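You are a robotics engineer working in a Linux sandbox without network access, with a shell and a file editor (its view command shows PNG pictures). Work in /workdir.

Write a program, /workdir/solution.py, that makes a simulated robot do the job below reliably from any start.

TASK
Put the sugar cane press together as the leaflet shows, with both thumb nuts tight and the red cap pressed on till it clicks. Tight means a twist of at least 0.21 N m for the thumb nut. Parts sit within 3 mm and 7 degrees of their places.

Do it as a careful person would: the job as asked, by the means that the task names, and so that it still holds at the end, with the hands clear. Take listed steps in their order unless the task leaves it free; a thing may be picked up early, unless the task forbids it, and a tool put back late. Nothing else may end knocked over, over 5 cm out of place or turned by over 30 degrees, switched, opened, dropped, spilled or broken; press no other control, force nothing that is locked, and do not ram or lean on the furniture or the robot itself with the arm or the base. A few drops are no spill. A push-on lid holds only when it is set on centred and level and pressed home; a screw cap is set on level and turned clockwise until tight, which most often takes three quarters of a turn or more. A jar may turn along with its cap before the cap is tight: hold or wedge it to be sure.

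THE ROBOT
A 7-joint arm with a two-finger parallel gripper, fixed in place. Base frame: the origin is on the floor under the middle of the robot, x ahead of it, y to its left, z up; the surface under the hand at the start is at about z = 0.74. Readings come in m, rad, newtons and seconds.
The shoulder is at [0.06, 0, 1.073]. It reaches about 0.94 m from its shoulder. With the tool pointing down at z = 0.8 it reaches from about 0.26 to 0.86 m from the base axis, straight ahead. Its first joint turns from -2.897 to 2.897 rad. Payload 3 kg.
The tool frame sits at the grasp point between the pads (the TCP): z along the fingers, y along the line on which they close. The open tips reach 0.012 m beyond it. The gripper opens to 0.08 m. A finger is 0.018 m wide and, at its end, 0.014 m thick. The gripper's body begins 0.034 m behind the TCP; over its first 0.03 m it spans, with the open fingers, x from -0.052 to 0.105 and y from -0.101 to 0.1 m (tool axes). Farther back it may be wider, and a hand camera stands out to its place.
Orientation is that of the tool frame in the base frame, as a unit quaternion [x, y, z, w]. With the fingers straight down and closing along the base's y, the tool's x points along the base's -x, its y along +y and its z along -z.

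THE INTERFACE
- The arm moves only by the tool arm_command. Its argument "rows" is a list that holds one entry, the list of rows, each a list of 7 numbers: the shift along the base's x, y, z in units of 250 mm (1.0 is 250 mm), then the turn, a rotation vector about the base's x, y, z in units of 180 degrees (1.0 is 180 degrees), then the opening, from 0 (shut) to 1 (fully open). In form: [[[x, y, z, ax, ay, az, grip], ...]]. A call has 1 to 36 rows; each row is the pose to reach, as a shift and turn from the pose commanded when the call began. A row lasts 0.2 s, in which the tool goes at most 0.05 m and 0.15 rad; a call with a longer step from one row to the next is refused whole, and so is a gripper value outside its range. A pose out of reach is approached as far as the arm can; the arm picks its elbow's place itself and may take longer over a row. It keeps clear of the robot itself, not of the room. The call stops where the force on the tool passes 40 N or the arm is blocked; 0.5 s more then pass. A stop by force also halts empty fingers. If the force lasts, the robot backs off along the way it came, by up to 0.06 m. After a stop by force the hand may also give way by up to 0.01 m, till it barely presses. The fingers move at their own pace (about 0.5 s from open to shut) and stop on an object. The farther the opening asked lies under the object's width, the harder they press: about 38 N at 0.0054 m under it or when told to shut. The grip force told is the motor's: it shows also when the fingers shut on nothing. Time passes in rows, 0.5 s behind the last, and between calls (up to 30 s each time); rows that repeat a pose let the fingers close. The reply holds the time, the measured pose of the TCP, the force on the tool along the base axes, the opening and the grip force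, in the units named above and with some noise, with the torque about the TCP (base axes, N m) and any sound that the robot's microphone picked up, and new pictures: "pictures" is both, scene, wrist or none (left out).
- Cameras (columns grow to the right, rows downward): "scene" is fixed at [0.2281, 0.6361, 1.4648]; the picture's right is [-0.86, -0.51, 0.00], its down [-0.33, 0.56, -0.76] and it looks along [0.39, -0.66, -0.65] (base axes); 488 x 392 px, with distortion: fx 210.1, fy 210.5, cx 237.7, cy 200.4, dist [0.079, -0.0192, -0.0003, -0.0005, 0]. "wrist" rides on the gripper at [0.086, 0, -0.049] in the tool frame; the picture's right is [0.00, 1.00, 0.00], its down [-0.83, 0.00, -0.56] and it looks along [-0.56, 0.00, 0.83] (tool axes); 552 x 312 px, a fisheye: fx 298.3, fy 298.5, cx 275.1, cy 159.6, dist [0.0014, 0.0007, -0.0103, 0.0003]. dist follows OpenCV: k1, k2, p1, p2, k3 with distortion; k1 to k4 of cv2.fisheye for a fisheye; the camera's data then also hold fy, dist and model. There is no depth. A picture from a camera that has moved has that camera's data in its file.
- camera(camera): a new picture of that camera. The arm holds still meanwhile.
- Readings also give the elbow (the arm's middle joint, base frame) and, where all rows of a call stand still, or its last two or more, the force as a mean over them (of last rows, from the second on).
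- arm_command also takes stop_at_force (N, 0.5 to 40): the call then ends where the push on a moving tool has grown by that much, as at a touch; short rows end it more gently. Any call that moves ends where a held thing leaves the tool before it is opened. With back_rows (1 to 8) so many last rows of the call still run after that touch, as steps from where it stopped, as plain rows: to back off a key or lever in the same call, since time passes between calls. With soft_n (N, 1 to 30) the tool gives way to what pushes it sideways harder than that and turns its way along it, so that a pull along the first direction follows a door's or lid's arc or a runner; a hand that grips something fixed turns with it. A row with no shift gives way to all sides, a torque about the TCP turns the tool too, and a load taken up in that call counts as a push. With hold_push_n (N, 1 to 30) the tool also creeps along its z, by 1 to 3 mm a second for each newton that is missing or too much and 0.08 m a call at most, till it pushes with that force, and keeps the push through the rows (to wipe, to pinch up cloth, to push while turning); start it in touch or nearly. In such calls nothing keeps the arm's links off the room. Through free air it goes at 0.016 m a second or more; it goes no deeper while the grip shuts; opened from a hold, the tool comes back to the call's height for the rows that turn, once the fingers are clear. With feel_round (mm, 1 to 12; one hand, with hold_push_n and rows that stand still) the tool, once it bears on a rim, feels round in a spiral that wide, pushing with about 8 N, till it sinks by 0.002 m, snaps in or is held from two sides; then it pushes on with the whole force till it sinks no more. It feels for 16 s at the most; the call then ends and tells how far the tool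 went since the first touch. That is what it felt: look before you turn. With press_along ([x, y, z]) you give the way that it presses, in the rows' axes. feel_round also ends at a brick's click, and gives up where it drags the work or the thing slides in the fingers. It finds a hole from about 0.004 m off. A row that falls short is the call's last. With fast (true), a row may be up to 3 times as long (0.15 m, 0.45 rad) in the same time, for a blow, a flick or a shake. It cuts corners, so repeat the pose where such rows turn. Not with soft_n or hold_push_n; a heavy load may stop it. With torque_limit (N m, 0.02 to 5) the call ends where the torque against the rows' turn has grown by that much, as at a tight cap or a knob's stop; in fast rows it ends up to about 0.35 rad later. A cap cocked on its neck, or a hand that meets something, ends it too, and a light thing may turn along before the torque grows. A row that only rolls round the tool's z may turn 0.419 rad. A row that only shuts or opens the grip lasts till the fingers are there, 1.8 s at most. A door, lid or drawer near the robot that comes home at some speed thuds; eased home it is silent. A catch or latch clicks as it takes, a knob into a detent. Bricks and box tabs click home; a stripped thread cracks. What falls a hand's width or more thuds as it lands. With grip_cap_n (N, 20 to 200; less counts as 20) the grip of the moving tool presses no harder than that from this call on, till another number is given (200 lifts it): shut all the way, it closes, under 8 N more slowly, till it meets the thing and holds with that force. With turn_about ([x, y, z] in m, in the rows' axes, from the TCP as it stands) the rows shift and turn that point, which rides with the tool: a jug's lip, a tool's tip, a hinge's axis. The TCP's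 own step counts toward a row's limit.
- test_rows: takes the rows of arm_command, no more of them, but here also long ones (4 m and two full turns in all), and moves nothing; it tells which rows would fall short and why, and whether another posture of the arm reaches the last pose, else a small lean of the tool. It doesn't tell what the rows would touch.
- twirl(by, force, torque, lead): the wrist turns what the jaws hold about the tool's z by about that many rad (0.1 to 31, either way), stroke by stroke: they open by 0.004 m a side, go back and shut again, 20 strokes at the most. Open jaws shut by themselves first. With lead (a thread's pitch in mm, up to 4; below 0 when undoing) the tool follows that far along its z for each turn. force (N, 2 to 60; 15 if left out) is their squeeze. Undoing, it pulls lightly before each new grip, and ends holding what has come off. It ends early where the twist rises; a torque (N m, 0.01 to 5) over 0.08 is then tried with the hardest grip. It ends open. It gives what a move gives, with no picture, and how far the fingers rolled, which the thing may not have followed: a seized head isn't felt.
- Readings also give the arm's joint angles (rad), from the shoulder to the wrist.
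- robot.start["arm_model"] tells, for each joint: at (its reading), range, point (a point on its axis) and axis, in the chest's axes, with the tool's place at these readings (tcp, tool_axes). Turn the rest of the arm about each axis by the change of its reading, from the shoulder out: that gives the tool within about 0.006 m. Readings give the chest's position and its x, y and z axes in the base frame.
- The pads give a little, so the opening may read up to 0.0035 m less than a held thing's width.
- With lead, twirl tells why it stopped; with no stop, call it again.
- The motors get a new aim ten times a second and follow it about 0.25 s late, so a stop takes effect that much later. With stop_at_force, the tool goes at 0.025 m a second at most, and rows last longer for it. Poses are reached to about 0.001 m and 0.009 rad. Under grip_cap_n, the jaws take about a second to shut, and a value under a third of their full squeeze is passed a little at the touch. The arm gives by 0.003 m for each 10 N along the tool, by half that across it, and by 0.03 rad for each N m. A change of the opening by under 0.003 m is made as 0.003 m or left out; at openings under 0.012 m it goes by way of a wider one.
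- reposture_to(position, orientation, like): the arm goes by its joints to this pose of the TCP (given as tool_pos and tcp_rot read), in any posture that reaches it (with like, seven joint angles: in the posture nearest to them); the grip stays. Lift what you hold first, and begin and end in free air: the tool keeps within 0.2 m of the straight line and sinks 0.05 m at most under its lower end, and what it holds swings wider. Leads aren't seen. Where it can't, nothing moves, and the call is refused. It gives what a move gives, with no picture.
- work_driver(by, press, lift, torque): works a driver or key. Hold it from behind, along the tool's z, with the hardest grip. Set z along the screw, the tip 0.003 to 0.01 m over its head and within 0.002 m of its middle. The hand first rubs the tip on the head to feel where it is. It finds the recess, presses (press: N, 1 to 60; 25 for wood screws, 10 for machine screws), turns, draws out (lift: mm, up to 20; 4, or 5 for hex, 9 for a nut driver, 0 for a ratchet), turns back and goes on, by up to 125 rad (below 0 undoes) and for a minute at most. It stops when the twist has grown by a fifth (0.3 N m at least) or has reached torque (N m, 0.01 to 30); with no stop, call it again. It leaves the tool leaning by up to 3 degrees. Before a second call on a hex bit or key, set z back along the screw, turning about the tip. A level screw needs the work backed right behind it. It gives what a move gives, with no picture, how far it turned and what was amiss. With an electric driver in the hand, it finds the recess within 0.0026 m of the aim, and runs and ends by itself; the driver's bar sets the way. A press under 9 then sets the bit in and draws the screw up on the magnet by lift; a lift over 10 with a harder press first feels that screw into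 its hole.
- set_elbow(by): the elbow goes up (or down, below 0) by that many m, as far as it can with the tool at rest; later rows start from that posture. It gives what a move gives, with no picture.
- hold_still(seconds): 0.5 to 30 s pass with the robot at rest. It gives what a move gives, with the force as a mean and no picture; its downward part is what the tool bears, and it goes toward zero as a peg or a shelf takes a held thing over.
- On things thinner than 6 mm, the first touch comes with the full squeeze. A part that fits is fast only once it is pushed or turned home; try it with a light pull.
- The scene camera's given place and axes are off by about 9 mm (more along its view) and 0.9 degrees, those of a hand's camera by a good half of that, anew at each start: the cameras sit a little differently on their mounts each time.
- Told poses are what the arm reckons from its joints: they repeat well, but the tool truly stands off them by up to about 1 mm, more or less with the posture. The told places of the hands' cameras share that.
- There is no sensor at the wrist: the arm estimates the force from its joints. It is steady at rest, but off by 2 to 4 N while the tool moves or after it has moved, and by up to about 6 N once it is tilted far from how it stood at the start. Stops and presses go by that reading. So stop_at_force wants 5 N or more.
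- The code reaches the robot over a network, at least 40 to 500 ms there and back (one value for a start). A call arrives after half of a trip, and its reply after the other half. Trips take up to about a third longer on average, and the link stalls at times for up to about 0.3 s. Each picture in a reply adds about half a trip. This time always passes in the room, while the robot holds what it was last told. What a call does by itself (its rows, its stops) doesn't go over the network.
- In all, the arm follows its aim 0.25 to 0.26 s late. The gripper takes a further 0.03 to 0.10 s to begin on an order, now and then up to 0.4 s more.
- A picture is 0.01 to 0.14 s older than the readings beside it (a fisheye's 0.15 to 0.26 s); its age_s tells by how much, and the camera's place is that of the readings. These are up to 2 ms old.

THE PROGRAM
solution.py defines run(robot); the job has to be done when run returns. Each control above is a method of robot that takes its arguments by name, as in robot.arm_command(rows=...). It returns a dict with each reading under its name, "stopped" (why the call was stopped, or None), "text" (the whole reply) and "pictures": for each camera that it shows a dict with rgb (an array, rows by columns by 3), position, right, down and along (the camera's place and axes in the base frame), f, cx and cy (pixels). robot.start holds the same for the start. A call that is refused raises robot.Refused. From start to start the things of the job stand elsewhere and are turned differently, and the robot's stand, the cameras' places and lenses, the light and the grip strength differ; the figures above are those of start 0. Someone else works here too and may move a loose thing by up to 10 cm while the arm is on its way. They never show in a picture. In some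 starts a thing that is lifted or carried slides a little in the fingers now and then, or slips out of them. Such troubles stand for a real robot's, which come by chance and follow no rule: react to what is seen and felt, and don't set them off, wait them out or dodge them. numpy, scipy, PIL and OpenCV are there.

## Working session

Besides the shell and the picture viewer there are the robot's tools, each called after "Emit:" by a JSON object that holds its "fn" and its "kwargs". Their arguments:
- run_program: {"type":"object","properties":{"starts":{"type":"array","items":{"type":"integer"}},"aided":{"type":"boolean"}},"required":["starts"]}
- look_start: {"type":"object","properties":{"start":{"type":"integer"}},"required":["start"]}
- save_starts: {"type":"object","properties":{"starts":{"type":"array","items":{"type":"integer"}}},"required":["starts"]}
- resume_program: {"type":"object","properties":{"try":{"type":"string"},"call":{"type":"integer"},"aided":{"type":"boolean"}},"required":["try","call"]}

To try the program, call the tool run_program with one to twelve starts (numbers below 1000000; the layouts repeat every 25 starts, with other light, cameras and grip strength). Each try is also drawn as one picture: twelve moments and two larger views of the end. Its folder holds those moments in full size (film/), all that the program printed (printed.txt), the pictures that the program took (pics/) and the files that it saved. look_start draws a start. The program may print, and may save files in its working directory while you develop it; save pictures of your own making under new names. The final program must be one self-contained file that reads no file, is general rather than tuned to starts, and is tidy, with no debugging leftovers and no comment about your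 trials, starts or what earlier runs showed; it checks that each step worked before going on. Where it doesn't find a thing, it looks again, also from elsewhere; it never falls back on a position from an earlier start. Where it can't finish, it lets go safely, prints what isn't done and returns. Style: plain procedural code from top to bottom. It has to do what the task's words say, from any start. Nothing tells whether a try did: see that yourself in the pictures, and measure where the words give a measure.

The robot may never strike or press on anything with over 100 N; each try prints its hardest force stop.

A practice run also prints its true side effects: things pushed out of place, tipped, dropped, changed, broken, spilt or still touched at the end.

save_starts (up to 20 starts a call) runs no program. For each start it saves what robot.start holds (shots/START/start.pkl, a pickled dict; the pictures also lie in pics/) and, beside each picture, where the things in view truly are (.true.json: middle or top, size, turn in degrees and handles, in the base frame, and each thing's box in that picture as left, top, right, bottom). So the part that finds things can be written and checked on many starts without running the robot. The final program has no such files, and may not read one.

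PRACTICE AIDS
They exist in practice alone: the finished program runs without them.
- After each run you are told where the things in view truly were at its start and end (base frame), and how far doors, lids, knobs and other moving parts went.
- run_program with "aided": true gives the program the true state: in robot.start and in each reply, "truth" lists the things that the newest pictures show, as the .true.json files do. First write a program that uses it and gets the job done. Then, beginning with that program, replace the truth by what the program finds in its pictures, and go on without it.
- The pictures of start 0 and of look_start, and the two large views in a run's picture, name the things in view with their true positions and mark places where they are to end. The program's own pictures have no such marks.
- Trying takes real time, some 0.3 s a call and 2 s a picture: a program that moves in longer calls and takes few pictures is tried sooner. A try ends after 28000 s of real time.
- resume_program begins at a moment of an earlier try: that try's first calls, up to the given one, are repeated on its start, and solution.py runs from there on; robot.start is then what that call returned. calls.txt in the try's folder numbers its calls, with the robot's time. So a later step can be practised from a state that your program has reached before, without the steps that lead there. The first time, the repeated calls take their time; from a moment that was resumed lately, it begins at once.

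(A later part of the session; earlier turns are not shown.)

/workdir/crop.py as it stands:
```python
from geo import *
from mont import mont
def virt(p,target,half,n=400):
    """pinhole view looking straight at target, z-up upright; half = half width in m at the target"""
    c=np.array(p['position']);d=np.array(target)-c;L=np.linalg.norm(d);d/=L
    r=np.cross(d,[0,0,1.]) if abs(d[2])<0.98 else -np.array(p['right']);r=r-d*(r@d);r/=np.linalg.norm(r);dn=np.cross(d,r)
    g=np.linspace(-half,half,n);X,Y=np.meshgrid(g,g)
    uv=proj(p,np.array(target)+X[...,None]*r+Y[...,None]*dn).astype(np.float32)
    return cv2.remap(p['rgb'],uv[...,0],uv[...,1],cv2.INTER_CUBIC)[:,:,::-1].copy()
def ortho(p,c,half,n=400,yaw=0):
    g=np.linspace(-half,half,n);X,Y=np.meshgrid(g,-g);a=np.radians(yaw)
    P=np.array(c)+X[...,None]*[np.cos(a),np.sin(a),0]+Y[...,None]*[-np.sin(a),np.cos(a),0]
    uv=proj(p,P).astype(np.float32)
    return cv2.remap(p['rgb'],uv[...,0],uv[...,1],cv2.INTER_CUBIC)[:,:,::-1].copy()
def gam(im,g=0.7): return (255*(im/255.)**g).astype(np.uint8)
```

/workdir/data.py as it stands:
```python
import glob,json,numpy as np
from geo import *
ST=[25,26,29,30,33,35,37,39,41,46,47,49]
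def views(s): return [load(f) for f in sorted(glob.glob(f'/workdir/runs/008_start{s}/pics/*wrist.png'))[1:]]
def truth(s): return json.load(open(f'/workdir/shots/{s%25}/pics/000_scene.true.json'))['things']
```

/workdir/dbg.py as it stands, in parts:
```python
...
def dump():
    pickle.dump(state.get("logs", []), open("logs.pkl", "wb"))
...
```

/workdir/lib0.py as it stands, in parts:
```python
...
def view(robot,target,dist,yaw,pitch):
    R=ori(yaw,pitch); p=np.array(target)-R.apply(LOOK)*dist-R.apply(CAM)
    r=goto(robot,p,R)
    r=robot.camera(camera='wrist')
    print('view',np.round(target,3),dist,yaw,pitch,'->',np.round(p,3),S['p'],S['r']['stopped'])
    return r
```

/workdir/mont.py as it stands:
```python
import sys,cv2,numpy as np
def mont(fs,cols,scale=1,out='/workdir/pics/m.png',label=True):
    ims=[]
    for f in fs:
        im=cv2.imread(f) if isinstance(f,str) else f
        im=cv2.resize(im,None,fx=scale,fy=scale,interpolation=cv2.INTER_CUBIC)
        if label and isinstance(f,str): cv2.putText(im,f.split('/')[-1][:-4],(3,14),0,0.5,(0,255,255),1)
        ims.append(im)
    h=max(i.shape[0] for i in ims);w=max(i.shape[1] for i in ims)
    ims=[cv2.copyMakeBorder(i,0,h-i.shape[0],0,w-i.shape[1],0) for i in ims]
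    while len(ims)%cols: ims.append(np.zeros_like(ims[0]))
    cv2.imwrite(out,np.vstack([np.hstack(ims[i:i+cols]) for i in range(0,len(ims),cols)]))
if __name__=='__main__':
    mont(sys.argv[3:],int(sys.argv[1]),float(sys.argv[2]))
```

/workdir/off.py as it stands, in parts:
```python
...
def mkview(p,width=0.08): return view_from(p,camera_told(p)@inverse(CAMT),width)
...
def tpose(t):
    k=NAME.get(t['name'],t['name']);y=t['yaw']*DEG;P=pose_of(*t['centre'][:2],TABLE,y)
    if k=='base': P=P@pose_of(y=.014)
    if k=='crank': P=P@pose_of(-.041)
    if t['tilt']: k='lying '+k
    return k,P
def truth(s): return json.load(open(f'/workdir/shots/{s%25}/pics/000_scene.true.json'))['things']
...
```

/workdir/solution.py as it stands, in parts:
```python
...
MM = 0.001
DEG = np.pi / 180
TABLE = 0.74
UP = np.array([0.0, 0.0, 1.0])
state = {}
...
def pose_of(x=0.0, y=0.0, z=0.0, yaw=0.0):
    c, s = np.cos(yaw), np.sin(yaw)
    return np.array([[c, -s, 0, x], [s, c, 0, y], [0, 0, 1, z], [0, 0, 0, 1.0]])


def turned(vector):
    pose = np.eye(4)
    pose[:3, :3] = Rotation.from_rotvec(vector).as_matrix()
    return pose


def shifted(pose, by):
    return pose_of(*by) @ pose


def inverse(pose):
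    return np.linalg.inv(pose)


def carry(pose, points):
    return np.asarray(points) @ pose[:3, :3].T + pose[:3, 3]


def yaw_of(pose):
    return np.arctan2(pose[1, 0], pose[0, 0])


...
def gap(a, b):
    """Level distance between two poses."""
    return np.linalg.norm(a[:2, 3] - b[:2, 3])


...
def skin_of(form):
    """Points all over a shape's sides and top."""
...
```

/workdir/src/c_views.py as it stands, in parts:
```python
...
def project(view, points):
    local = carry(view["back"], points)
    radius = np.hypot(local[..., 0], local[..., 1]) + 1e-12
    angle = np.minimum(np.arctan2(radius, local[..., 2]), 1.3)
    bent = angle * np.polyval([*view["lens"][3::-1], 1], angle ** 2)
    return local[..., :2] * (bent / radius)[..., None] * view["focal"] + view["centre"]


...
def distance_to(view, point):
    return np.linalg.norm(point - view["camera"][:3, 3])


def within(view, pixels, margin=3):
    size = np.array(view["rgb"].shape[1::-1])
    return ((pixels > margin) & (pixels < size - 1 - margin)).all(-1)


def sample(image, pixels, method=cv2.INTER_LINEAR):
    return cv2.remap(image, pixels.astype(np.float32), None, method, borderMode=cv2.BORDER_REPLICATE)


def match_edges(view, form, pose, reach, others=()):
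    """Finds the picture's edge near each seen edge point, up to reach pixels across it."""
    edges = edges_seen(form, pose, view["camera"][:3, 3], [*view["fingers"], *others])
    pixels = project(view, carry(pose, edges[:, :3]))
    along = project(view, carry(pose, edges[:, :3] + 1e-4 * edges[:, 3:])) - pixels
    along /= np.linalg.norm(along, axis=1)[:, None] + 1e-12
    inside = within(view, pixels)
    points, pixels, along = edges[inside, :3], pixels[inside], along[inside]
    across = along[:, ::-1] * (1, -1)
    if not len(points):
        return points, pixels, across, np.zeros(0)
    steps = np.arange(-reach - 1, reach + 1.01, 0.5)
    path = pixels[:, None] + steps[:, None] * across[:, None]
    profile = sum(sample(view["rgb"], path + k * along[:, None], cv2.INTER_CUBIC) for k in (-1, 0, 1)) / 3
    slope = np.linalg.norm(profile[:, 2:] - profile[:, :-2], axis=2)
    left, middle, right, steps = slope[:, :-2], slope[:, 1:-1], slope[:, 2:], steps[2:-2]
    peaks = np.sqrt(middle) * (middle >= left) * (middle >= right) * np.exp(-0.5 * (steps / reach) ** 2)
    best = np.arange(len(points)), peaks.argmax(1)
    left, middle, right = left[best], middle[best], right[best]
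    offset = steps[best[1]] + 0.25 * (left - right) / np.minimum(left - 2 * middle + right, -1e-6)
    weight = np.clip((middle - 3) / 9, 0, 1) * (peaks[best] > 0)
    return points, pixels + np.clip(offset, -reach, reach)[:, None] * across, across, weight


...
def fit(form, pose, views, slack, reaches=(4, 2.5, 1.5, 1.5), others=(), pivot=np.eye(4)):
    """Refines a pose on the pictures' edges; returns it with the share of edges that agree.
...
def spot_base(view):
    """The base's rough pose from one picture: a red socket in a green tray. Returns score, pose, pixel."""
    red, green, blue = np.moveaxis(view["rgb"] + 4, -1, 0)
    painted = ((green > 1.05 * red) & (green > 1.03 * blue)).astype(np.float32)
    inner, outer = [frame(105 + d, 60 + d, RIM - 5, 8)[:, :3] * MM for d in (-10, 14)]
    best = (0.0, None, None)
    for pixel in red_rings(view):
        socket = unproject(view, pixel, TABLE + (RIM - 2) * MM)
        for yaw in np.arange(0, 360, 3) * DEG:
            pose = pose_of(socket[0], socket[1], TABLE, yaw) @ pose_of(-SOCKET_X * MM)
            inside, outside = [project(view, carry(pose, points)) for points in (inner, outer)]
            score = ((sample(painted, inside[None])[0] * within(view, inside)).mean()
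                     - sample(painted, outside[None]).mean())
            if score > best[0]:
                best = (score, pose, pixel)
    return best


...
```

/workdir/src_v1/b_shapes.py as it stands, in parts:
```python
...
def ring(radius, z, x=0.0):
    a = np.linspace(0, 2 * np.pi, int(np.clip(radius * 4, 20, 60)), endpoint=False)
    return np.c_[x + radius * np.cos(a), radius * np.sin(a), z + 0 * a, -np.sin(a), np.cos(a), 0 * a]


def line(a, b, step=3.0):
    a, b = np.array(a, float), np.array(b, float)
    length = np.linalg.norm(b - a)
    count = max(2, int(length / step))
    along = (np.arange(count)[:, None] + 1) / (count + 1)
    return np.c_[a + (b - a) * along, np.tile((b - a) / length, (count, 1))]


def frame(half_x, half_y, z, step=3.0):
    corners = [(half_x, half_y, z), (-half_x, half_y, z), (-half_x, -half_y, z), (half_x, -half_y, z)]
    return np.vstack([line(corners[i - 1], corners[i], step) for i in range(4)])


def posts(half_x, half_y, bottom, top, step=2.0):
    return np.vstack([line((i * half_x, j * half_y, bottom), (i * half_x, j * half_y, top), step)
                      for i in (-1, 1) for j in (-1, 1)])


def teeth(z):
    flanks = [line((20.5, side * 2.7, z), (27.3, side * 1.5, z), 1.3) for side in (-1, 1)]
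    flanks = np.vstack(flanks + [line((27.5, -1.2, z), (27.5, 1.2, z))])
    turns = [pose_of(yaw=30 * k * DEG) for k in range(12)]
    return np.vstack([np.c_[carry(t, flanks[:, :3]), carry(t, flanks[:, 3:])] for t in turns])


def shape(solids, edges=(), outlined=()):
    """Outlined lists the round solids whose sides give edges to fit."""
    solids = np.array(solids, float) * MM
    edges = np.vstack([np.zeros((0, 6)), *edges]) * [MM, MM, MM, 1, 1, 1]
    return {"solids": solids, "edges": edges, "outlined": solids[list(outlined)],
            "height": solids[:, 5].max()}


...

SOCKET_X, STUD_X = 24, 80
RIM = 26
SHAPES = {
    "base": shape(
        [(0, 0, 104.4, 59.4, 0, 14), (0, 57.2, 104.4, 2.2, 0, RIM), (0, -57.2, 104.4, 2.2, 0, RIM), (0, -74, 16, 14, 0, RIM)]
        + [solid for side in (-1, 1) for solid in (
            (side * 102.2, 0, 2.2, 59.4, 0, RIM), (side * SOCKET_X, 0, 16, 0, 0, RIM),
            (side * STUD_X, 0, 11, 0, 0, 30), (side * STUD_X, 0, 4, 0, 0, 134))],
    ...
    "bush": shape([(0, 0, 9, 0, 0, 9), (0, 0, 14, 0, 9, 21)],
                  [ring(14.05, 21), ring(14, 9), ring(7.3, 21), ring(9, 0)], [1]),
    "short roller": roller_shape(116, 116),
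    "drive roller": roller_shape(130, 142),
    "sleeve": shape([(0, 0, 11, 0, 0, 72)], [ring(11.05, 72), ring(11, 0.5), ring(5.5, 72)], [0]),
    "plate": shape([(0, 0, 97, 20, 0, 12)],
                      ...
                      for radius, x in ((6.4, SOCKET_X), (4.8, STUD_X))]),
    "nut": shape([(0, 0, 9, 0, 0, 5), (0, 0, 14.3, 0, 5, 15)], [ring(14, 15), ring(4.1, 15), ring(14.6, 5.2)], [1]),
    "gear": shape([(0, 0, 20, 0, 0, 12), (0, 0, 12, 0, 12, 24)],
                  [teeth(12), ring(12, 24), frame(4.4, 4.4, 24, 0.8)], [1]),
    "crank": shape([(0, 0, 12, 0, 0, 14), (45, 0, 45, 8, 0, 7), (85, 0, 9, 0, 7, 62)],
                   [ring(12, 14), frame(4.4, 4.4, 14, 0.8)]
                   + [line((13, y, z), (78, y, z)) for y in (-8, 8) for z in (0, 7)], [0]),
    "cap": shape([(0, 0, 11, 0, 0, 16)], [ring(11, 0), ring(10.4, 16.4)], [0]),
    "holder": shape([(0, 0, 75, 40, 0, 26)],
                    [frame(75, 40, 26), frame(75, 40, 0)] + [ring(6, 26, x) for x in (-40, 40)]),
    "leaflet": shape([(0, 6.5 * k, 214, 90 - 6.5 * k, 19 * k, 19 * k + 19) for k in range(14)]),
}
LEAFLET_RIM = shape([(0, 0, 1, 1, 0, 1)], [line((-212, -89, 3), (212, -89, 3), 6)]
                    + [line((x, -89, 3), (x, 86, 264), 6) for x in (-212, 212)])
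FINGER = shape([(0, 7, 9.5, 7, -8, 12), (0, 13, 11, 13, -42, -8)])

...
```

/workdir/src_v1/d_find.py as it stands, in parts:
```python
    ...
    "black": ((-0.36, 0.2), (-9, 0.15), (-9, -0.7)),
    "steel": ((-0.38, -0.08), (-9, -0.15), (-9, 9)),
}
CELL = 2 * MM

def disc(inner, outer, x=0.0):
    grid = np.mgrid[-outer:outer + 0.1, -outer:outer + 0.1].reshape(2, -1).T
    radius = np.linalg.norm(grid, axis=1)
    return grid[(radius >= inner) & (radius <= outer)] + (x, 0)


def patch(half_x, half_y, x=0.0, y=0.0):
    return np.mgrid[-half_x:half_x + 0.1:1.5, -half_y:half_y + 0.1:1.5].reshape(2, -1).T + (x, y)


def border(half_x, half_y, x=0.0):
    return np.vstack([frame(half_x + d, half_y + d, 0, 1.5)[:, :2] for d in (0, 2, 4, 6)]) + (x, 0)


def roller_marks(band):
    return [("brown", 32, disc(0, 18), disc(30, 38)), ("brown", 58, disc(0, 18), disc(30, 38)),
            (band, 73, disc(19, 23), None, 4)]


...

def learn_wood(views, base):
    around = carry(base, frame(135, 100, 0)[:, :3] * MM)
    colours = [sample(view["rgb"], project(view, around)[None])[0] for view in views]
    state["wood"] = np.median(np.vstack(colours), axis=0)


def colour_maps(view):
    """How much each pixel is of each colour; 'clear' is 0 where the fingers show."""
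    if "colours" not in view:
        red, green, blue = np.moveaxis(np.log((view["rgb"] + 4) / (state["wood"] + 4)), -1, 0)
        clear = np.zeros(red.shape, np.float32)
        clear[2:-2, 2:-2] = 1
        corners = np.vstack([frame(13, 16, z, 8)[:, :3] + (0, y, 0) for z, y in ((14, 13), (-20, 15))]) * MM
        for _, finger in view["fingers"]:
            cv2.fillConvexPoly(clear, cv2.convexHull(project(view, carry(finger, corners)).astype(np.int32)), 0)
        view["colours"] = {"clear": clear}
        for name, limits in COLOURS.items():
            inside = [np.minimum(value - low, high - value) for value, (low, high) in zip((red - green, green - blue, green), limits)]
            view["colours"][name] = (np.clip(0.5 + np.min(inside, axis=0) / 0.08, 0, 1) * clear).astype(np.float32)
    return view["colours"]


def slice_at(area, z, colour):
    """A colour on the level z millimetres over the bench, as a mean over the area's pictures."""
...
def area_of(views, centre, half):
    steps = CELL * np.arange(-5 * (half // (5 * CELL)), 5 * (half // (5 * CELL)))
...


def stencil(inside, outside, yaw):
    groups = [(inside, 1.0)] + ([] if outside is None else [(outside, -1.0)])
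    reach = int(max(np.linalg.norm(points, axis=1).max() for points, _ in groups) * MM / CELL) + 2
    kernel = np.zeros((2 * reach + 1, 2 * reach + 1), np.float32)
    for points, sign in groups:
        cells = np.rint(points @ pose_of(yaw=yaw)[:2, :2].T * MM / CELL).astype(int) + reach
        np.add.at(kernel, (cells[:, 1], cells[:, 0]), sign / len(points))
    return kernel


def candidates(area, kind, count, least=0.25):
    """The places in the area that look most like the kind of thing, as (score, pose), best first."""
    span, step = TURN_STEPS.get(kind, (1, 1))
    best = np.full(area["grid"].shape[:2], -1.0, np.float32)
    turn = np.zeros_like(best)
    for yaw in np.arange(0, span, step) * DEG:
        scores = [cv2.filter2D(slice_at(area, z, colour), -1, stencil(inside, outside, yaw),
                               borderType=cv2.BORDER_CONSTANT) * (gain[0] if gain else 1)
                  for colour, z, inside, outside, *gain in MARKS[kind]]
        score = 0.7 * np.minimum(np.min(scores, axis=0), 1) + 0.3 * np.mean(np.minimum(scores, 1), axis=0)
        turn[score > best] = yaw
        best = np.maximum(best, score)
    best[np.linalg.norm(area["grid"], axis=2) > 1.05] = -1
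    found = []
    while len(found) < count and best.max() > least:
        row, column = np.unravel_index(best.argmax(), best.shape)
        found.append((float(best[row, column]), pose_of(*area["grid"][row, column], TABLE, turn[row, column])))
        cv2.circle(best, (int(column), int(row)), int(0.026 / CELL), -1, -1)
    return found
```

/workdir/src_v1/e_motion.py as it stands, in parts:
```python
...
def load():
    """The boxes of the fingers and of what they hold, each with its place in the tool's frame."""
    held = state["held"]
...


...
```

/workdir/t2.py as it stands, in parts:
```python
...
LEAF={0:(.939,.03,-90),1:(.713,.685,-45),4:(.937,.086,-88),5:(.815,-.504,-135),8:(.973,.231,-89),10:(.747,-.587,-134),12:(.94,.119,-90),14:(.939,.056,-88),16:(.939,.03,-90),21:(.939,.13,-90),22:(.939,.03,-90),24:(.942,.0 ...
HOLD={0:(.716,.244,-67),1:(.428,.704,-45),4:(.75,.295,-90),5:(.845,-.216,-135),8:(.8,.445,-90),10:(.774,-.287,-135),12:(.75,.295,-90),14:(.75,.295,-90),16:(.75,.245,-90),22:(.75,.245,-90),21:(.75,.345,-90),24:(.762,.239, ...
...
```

View /workdir/pics/m.png

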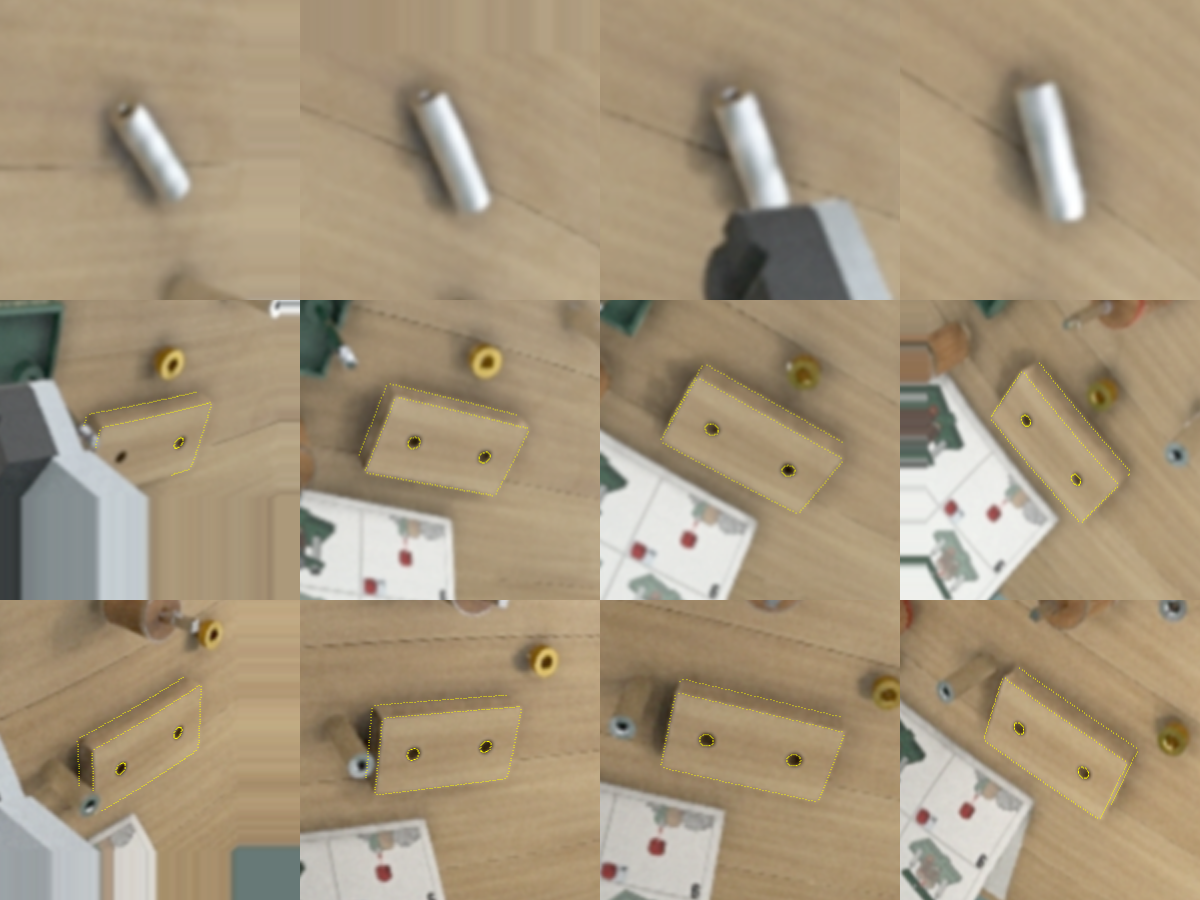

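```bash
cd /workdir && python3 - <<'EOF'
p='src/b_shapes.py';s=open(p).read()
a=s.index('def shape(');b=s.index('SOCKET_X, STUD_X')
s=s[:a]+'''def skin_of(solids):
    """Points all over the solids' sides and tops."""
    points = []
    for x, y, half_x, half_y, bottom, top in solids:
        step = 6 if half_x < 150 else 15
        rim = frame(half_x, half_y, 0, step)[:, :3] if half_y else ring(half_x, 0)[:, :3]
        points += [rim + (x, y, z) for z in np.linspace(top, bottom, int((top - bottom) / step) + 2)]
        points += [rim * scale + (x, y, top) for scale in (0.3, 0.65)]
    return np.vstack(points)


def shape(solids, edges=(), outlined=()):
    """Outlined lists the round solids whose sides give edges to fit."""
    solids = np.array([solid for solid in solids if solid[5] > solid[4]], float)
    x, y, half_x, half_y, bottom, top = solids.T
    half_y = np.where(half_y > 0, half_y, half_x)
    boxes = np.c_[x - half_x, y - half_y, bottom, x + half_x, y + half_y, top] * MM
    return {"solids": solids * MM, "outlined": solids[list(outlined)] * MM, "skin": skin_of(solids) * MM,
            "edges": np.vstack([np.zeros((0, 6)), *edges]) * [MM, MM, MM, 1, 1, 1],
            "boxes": boxes, "middle": (boxes[:, :3].min(0) + boxes[:, 3:].max(0)) / 2}


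def roller_shape(square_top, top):
    solids = [(0, 0, 5.5, 0, 0, 17), (0, 0, 22.2, 0, 17, 77), (0, 0, 6, 0, 77, 94),
              (0, 0, 4, 4, 94, square_top), (0, 0, 3.6, 0, square_top, top)]
    edges = [ring(22.2, z) for z in (17, 23, 71, 77)] + [ring(21.1, 77), ring(6, 94), ring(5.5, 0)]
    edges += [posts(4, 4, 95, square_top - 1), frame(4, 4, square_top, 1.2)]
    return shape(solids, edges, (0, 1, 4) if top > square_top else (0, 1))


'''+s[b:]
s=s.replace('''[ring(14.05, 21), ring(14, 9), ring(7.3, 21), ring(9, 0)], [1]),''','''[ring(14, 21), ring(14, 9), ring(7.3, 21), ring(8.5, 0), ring(5.8, 0)], [1]),''')
s=s.replace('''[ring(11.05, 72), ring(11, 0.5), ring(5.5, 72)], [0]),''','''[ring(radius, z) for radius in (11, 5.5) for z in (0, 72)], [0]),''')
s=s.replace('''"nut": shape([(0, 0, 9, 0, 0, 5), (0, 0, 14.3, 0, 5, 15)], [ring(14, 15), ring(4.1, 15), ring(14.6, 5.2)], [1]),''','''"nut": shape([(0, 0, 9, 0, 0, 5), (0, 0, 14.3, 0, 5, 15)],
                 [ring(14, 15), ring(4.1, 15), ring(14.3, 5), ring(9, 0), ring(4.1, 0)], [1]),''')
s=s.replace('''[teeth(12), ring(12, 24), frame(4.4, 4.4, 24, 0.8)], [1]),''','''[teeth(12), ring(12, 24), frame(4.4, 4.4, 24, 0.8), frame(4.4, 4.4, 0, 0.8)], [1]),''')
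s=s.replace('''"cap": shape([(0, 0, 11, 0, 0, 16)], [ring(11, 0), ring(10.4, 16.4)], [0]),''','''"cap": shape([(0, 0, 10.8, 0, 0, 16)], [ring(10.8, 0), ring(10.3, 16.2), ring(4, 0)], [0]),''')
s=s.replace('''    "leaflet": shape([(0, 6.5 * k, 214, 90 - 6.5 * k, 19 * k, 19 * k + 19) for k in range(14)]),
}
LEAFLET_RIM = shape([(0, 0, 1, 1, 0, 1)], [line((-212, -89, 3), (212, -89, 3), 6)]
                    + [line((x, -89, 3), (x, 86, 264), 6) for x in (-212, 212)])
''','''    "leaflet": shape([(0, 6.5 * k, 212, 89 - 6.5 * k, 19 * k - 17, 19 * k + 2) for k in range(14)],
                     [line((-212, -89, 3), (212, -89, 3), 6)]
                     + [line((x, -89, 3), (x, 86, 264), 6) for x in (-212, 212)]),
}
''')
s+='''

def points_of(thing):
    return carry(thing["pose"], SHAPES[thing["kind"]]["skin"])


def middle_of(thing):
    return carry(thing["pose"], SHAPES[thing["kind"]]["middle"])


def upright(thing):
    return thing["pose"][2, 2] > 0.98


def resting(kind, tilt, place):
    """The pose of a thing that rests at the place, tipped by the given turn."""
    if not any(tilt):
        return place
    pose = turned(tilt) @ pose_of(*-SHAPES[kind]["middle"])
    return place @ shifted(pose, -UP * carry(pose, SHAPES[kind]["skin"])[:, 2].min())


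def inside(thing, points, shrink):
    """Which of the points lie that deep in the thing."""
    local, found = carry(inverse(thing["pose"]), points), np.zeros(len(points), bool)
    for x, y, half_x, half_y, bottom, top in SHAPES[thing["kind"]]["solids"]:
        off = np.abs(local - (x, y, (bottom + top) / 2))
        side = np.minimum(half_x - off[:, 0], half_y - off[:, 1]) if half_y else half_x - np.hypot(*off[:, :2].T)
        found |= np.minimum(side, (top - bottom) / 2 - off[:, 2]) > shrink
    return found
'''
open(p,'w').write(s)

p='src/d_find.py';s=open(p).read()
s=s.replace('''    "steel": ((''','''    "dark": ((-9, 9), (-9, 9), (-9, -0.6)),
    "steel": ((''')
a=s.index('def roller_marks');b=s.index('def learn_wood')
s=s[:a]+'''def roller_looks(band, body):
    """Standing and lying; body is how far the lying roller's body is from its middle."""
    standing = [("brown", z, disc(0, 18), disc(30, 38)) for z in (32, 58)] + [(band, 73, disc(19, 23), None, 4)]
    lying = [("brown", 24, patch(20, 17, body), np.vstack([patch(20, 3, body, y) for y in (-32, 32)]))]
    lying += [(band, 36, patch(2, 14, body + x), None, 3) for x in (-27, 27)]
    return [([STANDING], (1, 1), standing), ([LYING], (360, 7.5), lying)]


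STANDING, LYING, OVERTURNED = (0, 0, 0), (0, np.pi / 2, 0), (0, np.pi, 0)
ANY_WAY_UP = [STANDING, OVERTURNED, LYING]
# How each kind may look: the ways it may rest, the turns to try (span and step in degrees), and its marks.
# A mark: colour, height, where it shows, where it does not, and a gain for faint marks.
LOOKS = {
    "leaflet": [([STANDING], (360, 3), [
        ("grey", 3, patch(205, 12, 0, -74), patch(205, 8, 0, -102)),
        ("grey", 3, patch(205, 12, 0, -74), np.vstack([patch(12, 8, x, -80) for x in (-234, 234)]))])],
    "holder": [([STANDING], (180, 3), [("wood", 26, np.vstack([disc(10, 30, x) for x in (-40, 40)]), None)]
                + [("dark", 26, disc(0, 4, x), disc(10, 14, x), 1.5) for x in (-40, 40)])],
    "drive roller": roller_looks("red", -24),
    "short roller": roller_looks("steel", -11),
    "plate": [([STANDING], (180, 5), [("green", 10, patch(94, 17), border(103, 26))])],
    "crank": [([STANDING], (360, 6), [("green", 8, np.vstack([disc(5, 11), patch(26, 6, 38)]), border(50, 18, 34), 1.3),
                                      ("brown", 40, disc(0, 7, 85), disc(18, 24, 85), 1.3)])],
    "gear": [(ANY_WAY_UP[:2], (1, 1), [("steel", 12, disc(7, 21), disc(32, 40)), ("steel", 12, disc(17, 21), None)])],
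    "sleeve": [([STANDING], (1, 1), [("grey", 72, disc(7, 10), np.vstack([disc(14, 19)] + [disc(0, 3)] * 4))]),
               ([LYING], (180, 10), [("grey", 15, patch(32, 6), border(42, 16))])],
    "bush": [(ANY_WAY_UP, (1, 1), [("brass", 17, disc(6, 12), disc(19, 27))])],
    "nut": [(ANY_WAY_UP, (1, 1), [("black", 12, disc(0, 12), disc(20, 27))])],
    "cap": [(ANY_WAY_UP, (1, 1), [("red", 11, disc(0, 9), disc(16, 22))])],
}


'''+s[b:]
a=s.index('def candidates')
s=s[:a]+'''def candidates(area, turns, marks, count):
    """The places in the area that show the marks best, as (score, pose)."""
    best = np.full(area["grid"].shape[:2], -1.0, np.float32)
    turn = np.zeros_like(best)
    for yaw in np.arange(0, *turns) * DEG:
        scores = np.minimum([cv2.filter2D(slice_at(area, z, colour), -1, stencil(shows, lacks, yaw),
                                          borderType=cv2.BORDER_CONSTANT) * (gain[0] if gain else 1)
                             for colour, z, shows, lacks, *gain in marks], 1)
        score = 0.7 * scores.min(0) + 0.3 * scores.mean(0)
        turn[score > best] = yaw
        best = np.maximum(best, score)
    best[np.linalg.norm(area["grid"], axis=2) > 1.15] = -1
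    found = []
    while len(found) < count and best.max() > 0.15:
        row, column = np.unravel_index(best.argmax(), best.shape)
        found.append((float(best[row, column]), pose_of(*area["grid"][row, column], TABLE, turn[row, column])))
        cv2.circle(best, (int(column), int(row)), int(0.022 / CELL), -1, -1)
    return found


# ---------------------------------------------------------------- telling things by their edges

def neighbours(thing):
    return [other for other in state["things"]
            if other is not thing and other is not state["held"] and gap(other["pose"], thing["pose"]) < 0.35]


def views_of(point, views, count):
    """The nearest pictures that show the point."""
    shown = [view for view in views if within(view, project(view, point), 15)
             and sample(colour_maps(view)["clear"], project(view, point)[None, None])[0, 0] > 0.5]
    return sorted(shown, key=lambda view: distance_to(view, point))[:count]


def fit_resting(thing, views, reaches, others):
    """Fits a thing's place and turn on its support; sets how well its edges agree."""
    spin = 0.2 * (thing["kind"] not in ("bush", "sleeve", "nut", "cap") or abs(thing["pose"][2, 2]) < 0.98)
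    thing["pose"], thing["agree"] = fit(
        SHAPES[thing["kind"]], thing["pose"], views, (10 * MM, 10 * MM, 0, 0, 0, spin), reaches,
        [(SHAPES[other["kind"]], other["pose"]) for other in others], inverse(thing["pose"]) @ pose_of(*middle_of(thing)))
    return thing


def clashes(thing, others):
    points = points_of(thing)
    return any(inside(other, points, 1.5 * MM).mean() > 0.05 for other in others)


def levels_at(place, others):
    """The heights of the broad tops that a thing at the place may rest on."""
    tops = {other["pose"][2, 3] + solid[5] for other in others if other["kind"] in ("base", "holder", "plate")
            for solid in SHAPES[other["kind"]]["solids"] if min(solid[2:4]) > 0.015
            and (np.abs(carry(inverse(other["pose"]), place[:3, 3])[:2] - solid[:2]) < solid[2:4]).all()}
    return sorted(tops) or [TABLE]


def recognise(kind, tilts, place, any_turn, views, others):
    """The thing of this kind, resting at about the place, that agrees best with the pictures; or None."""
    trials = []
    for level, tilt in product(levels_at(place, others), tilts):
        turns = range(0, 360, 30) if any_turn and tilt == LYING else [0]
        for turn in turns if kind != "gear" else (0, 10, 20):
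            where = pose_of(*place[:2, 3], level, yaw_of(place) + turn * DEG)
            trials.append({"kind": kind, "pose": resting(kind, tilt, where)})
    trials = [fit_resting(trial, views, (4, 2.5), others) for trial in trials if not clashes(trial, others)]
    trials = [fit_resting(trial, views, (2.5, 1.5, 1.5), others)
              for trial in sorted(trials, key=lambda trial: -trial["agree"])[:3]]
    return max(trials, key=lambda trial: trial["agree"], default=None)


def sightings(area, kind, count):
    """What in the area may be things of the kind, each with a score for its colours and edges."""
    found = []
    for tilts, turns, marks in LOOKS[kind]:
        for score, place in candidates(area, turns, marks, count):
            views = views_of(place[:3, 3] + UP * marks[0][1] * MM, area["views"], 6 if kind == "leaflet" else 4)
            others = neighbours({"pose": place})
            thing = views and recognise(kind, tilts, place, turns[0] == 1, views, others)
            if thing:
                found.append({**thing, "colour": score})
    return found
'''
s=s.replace('def stencil(inside, outside, yaw):\n    groups = [(inside, 1.0)] + ([] if outside is None else [(outside, -1.0)])','def stencil(shows, lacks, yaw):\n    groups = [(shows, 1.0)] + ([] if lacks is None else [(lacks, -1.0)])')
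s=s.replace('''            inside = [np.minimum(value - low, high - value) for value, (low, high) in zip((red - green, green - blue, green), limits)]
            view["colours"][name] = (np.clip(0.5 + np.min(inside, axis=0) / 0.08, 0, 1) * clear).astype(np.float32)''','''            depth = np.min([np.minimum(value - low, high - value)
                            for value, (low, high) in zip((red - green, green - blue, green), limits)], axis=0)
            view["colours"][name] = (np.clip(0.5 + depth / 0.08, 0, 1) * clear).astype(np.float32)''')
s=s.replace('CELL = 2 * MM','CELL = 2.5 * MM')
open(p,'w').write(s)
p='src/c_views.py';s=open(p).read()
s=s.replace('inside = within(view, pixels)\n    points, pixels, along = edges[inside, :3], pixels[inside], along[inside]','shown = within(view, pixels)\n    points, pixels, along = edges[shown, :3], pixels[shown], along[shown]')
s=s.replace('''            inside, outside = [project(view, carry(pose, points)) for points in (inner, outer)]
            score = ((sample(painted, inside[None])[0] * within(view, inside)).mean()
                     - sample(painted, outside[None]).mean())''','''            tray, bench = [project(view, carry(pose, points)) for points in (inner, outer)]
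            score = (sample(painted, tray[None])[0] * within(view, tray)).mean() - sample(painted, bench[None]).mean()''')
open(p,'w').write(s)
EOF
cat > bv.sh <<'EOF'
#!/bin/sh
cd /workdir; cat src/[a-d]_*.py > solution.py
EOF
chmod +x bv.sh; ./bv.sh; cat t2.py | head -20; cat t1.py | head -30
```

```text
from off import *
cal=pickle.load(open('cal.pkl','rb'));D={}
LEAF={0:(.939,.03,-90),1:(.713,.685,-45),4:(.937,.086,-88),5:(.815,-.504,-135),8:(.973,.231,-89),10:(.747,-.587,-134),12:(.94,.119,-90),14:(.939,.056,-88),16:(.939,.03,-90),21:(.939,.13,-90),22:(.939,.03,-90),24:(.942,.049,-91)}
HOLD={0:(.716,.244,-67),1:(.428,.704,-45),4:(.75,.295,-90),5:(.845,-.216,-135),8:(.8,.445,-90),10:(.774,-.287,-135),12:(.75,.295,-90),14:(.75,.295,-90),16:(.75,.245,-90),22:(.75,.245,-90),21:(.75,.345,-90),24:(.762,.239,-80)}
if __name__=='__main__':
  PR={'base':frame(50,35,14)[:,:3],'plate':frame(90,13,12)[:,:3],'crank':line((20,0,7),(60,0,7))[:,:3],'gear':ring(16,12)[:,:3],'nut':ring(10,15)[:,:3],'cap':ring(6,15)[:,:3],'bush':ring(10.5,21)[:,:3],'sleeve':ring(8.5,72)[:,:3],'short roller':ring(12,40)[:,:3],'drive roller':ring(12,40)[:,:3]}
  for st in data.ST:
    V=[mkview(p) for p in data.views(st)];state['mount'],b=cal[st]
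    ring0=carry(b,frame(135,100,0)[:,:3]*MM)
    wood=np.median(np.vstack([sample(v['rgb'],project(v,ring0)[None])[0] for v in V[-4:]]),0);print(np.round(wood),end='')
    def add(k,P):
        for v in V:
            u=project(v,P);ok=within(v,u)&(u[:,1]<235)
            if ok.any():
                l=np.log((sample(v['rgb'],u[ok][None])[0]+4)/(wood+4));D.setdefault(k,[]).append(np.c_[l[:,0]-l[:,1],l[:,1]-l[:,2],l[:,1]])
    for k,P in map(tpose,data.truth(st)):
        if k in PR: add(k,carry(P,PR[k]*MM))
        if k=='crank': add('handle',carry(P,line((85,0,25),(85,0,50))[:,:3]*MM))
        if k=='base': add('socket',carry(P,ring(12.5,25,24)[:,:3]*MM))
        if k in('nut','gear'): add('wood near',carry(P,ring(24 if k=='nut' else 38,0)[:,:3]*MM))
from off import *
out={}
for st in data.ST:
    V=[mkview(p) for p in data.views(st)];t0=time.time()
    state['mount']=np.zeros(6);sc=[round(float(spot_base(v)[0]),2) for v in V]
    b=calibrate(V);T=[tpose(t) for t in data.truth(st)];tb=T[0][1]
    per=[fit(SHAPES['base'],b,[v],ON_TABLE,(2,1.5)) for v in V[-4:]]
    print(st,np.round(state['mount']*1000,1),'d',np.round((b-tb)[:3,3]*1000,1),round(wrap(yaw_of(b)-yaw_of(tb))/DEG,2),'views',[(*np.round((p-b)[:2,3]*1000,1).tolist(),round(float(wrap(yaw_of(p)-yaw_of(b))/DEG),2),round(float(q),2)) for p,q in per],round(time.time()-t0,1))
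    if st<30: print('   ',sc)
    out[st]=(state['mount'].copy(),b)
pickle.dump(out,open('cal.pkl','wb'))
```

```bash
cd /workdir && cat > t3.py <<'EOF'
from off import *
import data
from t2 import LEAF,HOLD
cal=pickle.load(open('cal.pkl','rb'))
def one(st):
    state['mount'],b=cal[st];V=[mkview(p) for p in data.views(st)];learn_wood(V[-4:],b);t0=time.time()
    T=[tpose(t) for t in truth(st)];L=st%25
    T=[(k.replace('lying ',''),P) for k,P in T if k not in('leaflet','holder','base')]+[(k,pose_of(*d[L][:2],TABLE,d[L][2]*DEG)) for k,d in (('leaflet',LEAF),('holder',HOLD))]
    state['things']=[dict(kind='base',pose=b)];area=area_of(V,b[:2,3],.62);out=[]
    for kind in LOOKS:
        S=sightings(area,kind,4);TT=[carry(P,SHAPES[k]['middle'])[:2] for k,P in T if k==kind]
        for x in S: x['d']=min([np.linalg.norm(middle_of(x)[:2]-t) for t in TT]+[9]);x['true']=x['d']<(.02 if kind=='leaflet' else .008)
        good=[]
        for x in sorted([x for x in S if x['true']],key=lambda x:-x['agree']*x['colour']):
            if not any(gap(x['pose'],g['pose'])<.09 and np.linalg.norm(middle_of(x)-middle_of(g))<.03 for g in good): good.append(x)
        bad=[x for x in S if not x['true'] and not clashes(x,good)]
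        out.append((kind,len(TT),[(x['colour'],x['agree'],x['pose'][2,2]) for x in good],[(x['colour'],x['agree'],x['pose'][2,2],middle_of(x)[:2]) for x in bad]))
        state['things']+=good
    return st,out,time.time()-t0
if __name__=='__main__':
    from multiprocessing import Pool
    cv2.setNumThreads(1)
    R=Pool(2).map(one,data.ST);pickle.dump(R,open('t3.pkl','wb'));print([round(r[2]) for r in R])
    for i,kind in enumerate(LOOKS):
        G=[(g[0],g[1],g[2],st) for st,o,_ in R for g in o[i][2]];B=[(b[0],b[1],b[2],st,b[3]) for st,o,_ in R for b in o[i][3]]
        print(kind,'missed',[st for st,o,_ in R if len(o[i][2])<o[i][1]],'notup',[g[3] for g in G if g[2]<.9])
        print('  T',' '.join('%.2f/%.2f:%d'%(g[0],g[1],g[3]) for g in sorted(G,key=lambda g:g[0]*g[1]**2)[:6]),'| min c %.2f a %.2f'%(min([g[0] for g in G]+[9]),min([g[1] for g in G]+[9])))
        print('  F',' '.join('%.2f/%.2f:%d%s%s'%(g[0],g[1],g[3],'' if g[2]>.9 else 'L',np.round(g[4],2)) for g in sorted(B,key=lambda g:-g[0]*g[1]**2)[:4]))
EOF
export OMP_NUM_THREADS=1 OPENBLAS_NUM_THREADS=1; time python3 t3.py
```

```text
[35, 32, 32, 32, 30, 30, 35, 33, 32, 27, 30, 26]
leaflet missed [26, 29, 37] notup []
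  T 0.96/0.66:35 0.86/0.73:39 0.92/0.71:46 0.89/0.75:30 0.94/0.78:41 0.94/0.79:49 | min c 0.86 a 0.66
  F 0.91/0.84:35[-0.05 -0.27] 0.81/0.72:37[0.15 0.39] 0.87/0.61:26[-0.05  0.92] 0.84/0.60:39[0.15 0.4 ]
holder missed [] notup []
  T 0.91/0.50:46 0.65/0.68:29 0.98/0.68:41 0.95/0.73:33 0.99/0.75:25 1.00/0.76:30 | min c 0.65 a 0.50
  F 0.48/0.28:39[ 0.96 -0.37] 0.54/0.18:25[ 0.98 -0.43] 0.73/0.16:30[ 0.36 -0.86] 0.60/0.16:35[ 0.34 -0.74]
drive roller missed [] notup [49]
  T 0.86/0.27:49 0.23/0.57:46 0.37/0.52:41 0.36/0.53:35 0.32/0.60:26 0.25/0.69:30 | min c 0.23 a 0.27
  F 0.18/0.18:39L[ 0.76 -0.2 ] 0.20/0.16:29L[ 0.74 -0.05] 0.24/0.14:25L[ 0.7  -0.36] 0.18/0.16:39L[ 0.75 -0.25]
short roller missed [] notup [25]
  T 0.22/0.50:46 0.27/0.63:35 0.37/0.57:33 0.37/0.59:26 0.48/0.52:30 0.41/0.62:47 | min c 0.22 a 0.50
  F 0.74/0.63:25L[0.79 0.31] 0.42/0.22:37L[0.81 0.19] 0.42/0.21:37L[0.82 0.21] 0.34/0.21:30L[ 0.78 -0.36]
plate missed [] notup []
  T 0.97/0.61:33 0.98/0.67:35 0.97/0.70:46 0.98/0.72:25 0.97/0.76:29 0.98/0.75:26 | min c 0.94 a 0.61
  F 0.81/0.54:47[ 0.55 -0.46] 0.79/0.52:47[ 0.55 -0.42] 0.77/0.52:37[ 0.58 -0.3 ] 0.78/0.48:39[ 0.59 -0.28]
crank missed [25, 35] notup []
  T 0.89/0.62:37 0.92/0.62:26 0.94/0.64:33 0.91/0.65:29 0.88/0.67:39 0.96/0.68:46 | min c 0.88 a 0.62
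  F 0.63/0.52:26[0.77 0.4 ] 0.90/0.35:35[ 0.43 -0.8 ] 0.92/0.33:25[ 0.79 -0.07] 0.74/0.29:35[ 0.41 -0.79]
gear missed [] notup [29, 29, 30, 30, 33, 33, 35, 37, 37, 39, 41, 46, 49]
  T 0.94/0.49:35 0.93/0.50:35 0.94/0.55:37 0.95/0.60:46 0.95/0.62:47 0.94/0.63:46 | min c 0.93 a 0.49
  F 0.66/0.26:26L[0.79 0.49] 0.63/0.26:29L[-0.04  0.23] 0.63/0.25:29L[ 0.86 -0.11] 0.63/0.25:47L[ 0.93 -0.25]
sleeve missed [33, 41] notup []
  T 0.65/0.57:37 0.76/0.54:35 0.67/0.58:47 0.73/0.56:47 0.72/0.57:49 0.71/0.59:41 | min c 0.53 a 0.54
  F 0.66/0.45:47L[ 0.23 -0.2 ] 0.62/0.46:49L[ 0.23 -0.19] 0.64/0.43:46L[ 0.23 -0.19] 0.83/0.36:25L[0.26 0.1 ]
bush missed [] notup []
  T 0.56/0.61:26 0.79/0.55:41 0.63/0.67:46 0.79/0.62:33 0.74/0.65:35 0.79/0.64:47 | min c 0.56 a 0.55
  F 0.27/0.32:46L[ 0.95 -0.29] 0.27/0.29:35L[ 0.48 -0.88] 0.21/0.32:39L[ 0.95 -0.35] 0.29/0.25:47[ 0.95 -0.39]
nut missed [] notup []
  T 0.63/0.62:29 0.87/0.60:37 0.95/0.59:35 0.72/0.70:46 0.88/0.64:37 0.98/0.64:35 | min c 0.63 a 0.59
  F 0.66/0.54:30L[0.18 0.16] 0.57/0.34:41L[0.18 0.19] 0.54/0.33:37L[0.18 0.18] 0.59/0.31:25L[0.19 0.18]
cap missed [] notup []
  T 0.90/0.52:35 0.96/0.68:29 0.90/0.71:25 0.91/0.73:39 0.91/0.74:41 0.93/0.76:37 | min c 0.90 a 0.52
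  F 0.28/0.56:37L[0.98 0.33] 0.32/0.52:26L[0.63 0.86] 0.18/0.58:29L[0.99 0.17]
real	3m13.050s
user	6m0.109s
sys	0m11.146s
```

```bash
cd /workdir && python3 - <<'EOF'
p='src/b_shapes.py';s=open(p).read()
s=s.replace('''    return {"solids": solids * MM,''','''    middle = np.average(boxes[:, :3] + boxes[:, 3:], axis=0, weights=half_x * half_y * (top - bottom)) / 2
    return {"solids": solids * MM,''')
s=s.replace('''"middle": (boxes[:, :3].min(0) + boxes[:, 3:].max(0)) / 2}''','''"middle": middle}''')
s=s.replace('''    "gear": shape([(0, 0, 20, 0, 0, 12), (0, 0, 12, 0, 12, 24)],
                  [teeth(12), ring(12, 24), frame(4.4, 4.4, 24, 0.8), frame(4.4, 4.4, 0, 0.8)], [1]),''','''    "gear": shape([(0, 0, 27, 0, 0, 12), (0, 0, 12, 0, 12, 24)],
                  [teeth(12), teeth(0), ring(12, 24), frame(4.4, 4.4, 24, 0.8), frame(4.4, 4.4, 0, 0.8)], [1]),''')
s=s.replace('''for y in (-8, 8) for z in (0, 7)], [0]),''','''for y in (-8, 8) for z in (0, 7)], [0, 2]),''')
s=s.replace('''[ring(12, 14), frame(4.4, 4.4, 14, 0.8)]''','''[ring(12, 14), ring(12, 0), frame(4.4, 4.4, 14, 0.8)]''')
open(p,'w').write(s)
p='src/d_find.py';s=open(p).read()
a=s.index('def roller_looks');b=s.index('STANDING, LYING')
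s=s[:a]+'''def roller_looks(band):
    standing = [("brown", z, disc(0, 18), disc(30, 38)) for z in (32, 58)] + [(band, 73, disc(19, 23), None, 4)]
    lying = [("brown", 24, patch(20, 17), np.vstack([patch(20, 3, 0, y) for y in (-32, 32)]))]
    lying += [(band, 36, patch(2, 14, x), patch(2, 14, 0.65 * x), 3) for x in (-27, 27)]
    return [([STANDING], (1, 1), standing), ([LYING, (0, -np.pi / 2, 0)], (180, 7.5), lying)]


'''+s[b:]
s=s.replace('roller_looks("red", -24)','roller_looks("red")').replace('roller_looks("steel", -11)','roller_looks("steel")')
a=s.index('    "leaflet": [([STANDING]');b=s.index('    "holder": [(')
s=s[:a]+'''    "leaflet": [([STANDING], (360, 3), [("grey", 3, patch(205, 12, 0, -74), patch(205, 8, 0, -102))]
                 + [("wood", 0, patch(12, 12, x, -84), None, 1.3) for x in (-232, 232)])],
'''+s[b:]
s=s.replace('''    best[np.linalg.norm(area["grid"], axis=2) > 1.15] = -1
''','''    best[np.abs(np.linalg.norm(area["grid"], axis=2) - 0.72) > 0.43] = -1
''')
s=s.replace('fit_resting(trial, views, (4, 2.5), others)','fit_resting(trial, views, (6, 4, 2.5), others)')
open(p,'w').write(s)
EOF
./bv.sh; sed -i 's/sightings(area,kind,4)/sightings(area,kind,7 if kind=="sleeve" else 4)/; s/else .008)/else .008 if "roller" not in kind else .03)/' t3.py;  export OMP_NUM_THREADS=1 OPENBLAS_NUM_THREADS=1; time python3 t3.py
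```

```text
[33, 31, 35, 28, 33, 34, 33, 34, 35, 32, 31, 35]
leaflet missed [] notup []
  T 0.82/0.57:37 0.84/0.62:26 0.97/0.66:35 0.89/0.73:39 0.94/0.72:46 0.87/0.75:29 | min c 0.82 a 0.57
  F 0.85/0.75:25[ 0.96 -0.  ] 0.83/0.73:47[ 0.96 -0.01] 0.82/0.72:30[ 0.86 -0.49] 0.80/0.71:30[ 0.86 -0.49]
holder missed [] notup []
  T 0.91/0.50:46 0.65/0.68:29 0.98/0.69:41 0.95/0.73:33 0.99/0.75:25 1.00/0.76:30 | min c 0.65 a 0.50
  F 0.48/0.30:39[ 0.97 -0.37] 0.54/0.20:25[ 0.98 -0.42] 0.73/0.16:30[ 0.36 -0.86] 0.60/0.17:35[ 0.34 -0.74]
drive roller missed [] notup [25, 33, 37, 46, 49]
  T 0.15/0.09:33 0.21/0.12:37 0.26/0.13:49 0.27/0.15:25 0.29/0.23:46 0.23/0.58:46 | min c 0.15 a 0.09
  F 0.16/0.16:46[ 0.68 -0.14]
short roller missed [] notup [25, 29, 29, 39, 41]
  T 0.22/0.16:29 0.24/0.19:39 0.32/0.17:29 0.32/0.25:41 0.22/0.50:46 0.27/0.63:35 | min c 0.22 a 0.16
  F 0.26/0.21:25L[ 0.78 -0.09] 0.23/0.22:37L[0.81 0.21] 0.42/0.14:26[0.79 0.42] 0.36/0.15:49[ 0.76 -0.16]
plate missed [] notup []
  T 0.97/0.61:33 0.98/0.67:35 0.97/0.70:46 0.98/0.72:25 0.97/0.76:29 0.98/0.75:26 | min c 0.94 a 0.61
  F 0.81/0.57:47[ 0.55 -0.45] 0.77/0.52:37[ 0.58 -0.3 ] 0.79/0.51:47[ 0.55 -0.42] 0.70/0.54:47[ 0.55 -0.49]
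crank missed [] notup []
  T 0.90/0.40:35 0.89/0.56:37 0.91/0.58:29 0.94/0.59:33 0.92/0.61:25 0.96/0.60:46 | min c 0.88 a 0.40
  F 0.44/0.32:35[ 0.45 -0.81] 0.29/0.25:46[ 0.7  -0.14] 0.26/0.19:46[ 0.73 -0.14] 0.44/0.14:37[ 0.71 -0.12]
gear missed [] notup [35]
  T 0.94/0.48:35 0.93/0.49:35 0.94/0.55:37 0.95/0.61:46 0.95/0.62:47 0.94/0.63:46 | min c 0.93 a 0.48
  F 0.63/0.26:47L[ 0.92 -0.24] 0.61/0.11:29L[-0.02 -0.52] 0.65/0.05:30[0.98 0.29] 0.61/0.03:41[0.07 0.59]
sleeve missed [33, 41] notup []
  T 0.65/0.57:37 0.76/0.54:35 0.67/0.58:47 0.72/0.57:49 0.73/0.57:47 0.71/0.59:41 | min c 0.53 a 0.54
  F 0.56/0.65:39L[ 0.86 -0.12] 0.57/0.57:33L[0.89 0.05] 0.57/0.57:25L[0.85 0.2 ] 0.60/0.55:29L[0.84 0.25]
bush missed [] notup []
  T 0.56/0.60:26 0.79/0.56:41 0.63/0.68:46 0.79/0.62:33 0.74/0.65:35 0.88/0.61:29 | min c 0.56 a 0.56
  F 0.27/0.37:46L[ 0.96 -0.29] 0.27/0.32:35L[ 0.47 -0.88] 0.26/0.31:26L[1.03 0.4 ] 0.29/0.29:47L[ 0.95 -0.4 ]
nut missed [] notup []
  T 0.63/0.62:29 0.87/0.60:37 0.95/0.58:35 0.88/0.64:37 0.72/0.71:46 0.98/0.63:35 | min c 0.63 a 0.58
  F 0.68/0.31:26L[0.47 0.63] 0.58/0.33:30L[ 0.77 -0.25] 0.58/0.32:30[ 0.47 -0.84] 0.37/0.35:39L[ 0.9  -0.28]
cap missed [] notup []
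  T 0.90/0.52:35 0.90/0.72:25 0.96/0.70:29 0.91/0.73:39 0.91/0.75:41 0.94/0.77:46 | min c 0.90 a 0.52
  F 
real	3m18.537s
user	6m24.334s
sys	0m7.787s
```

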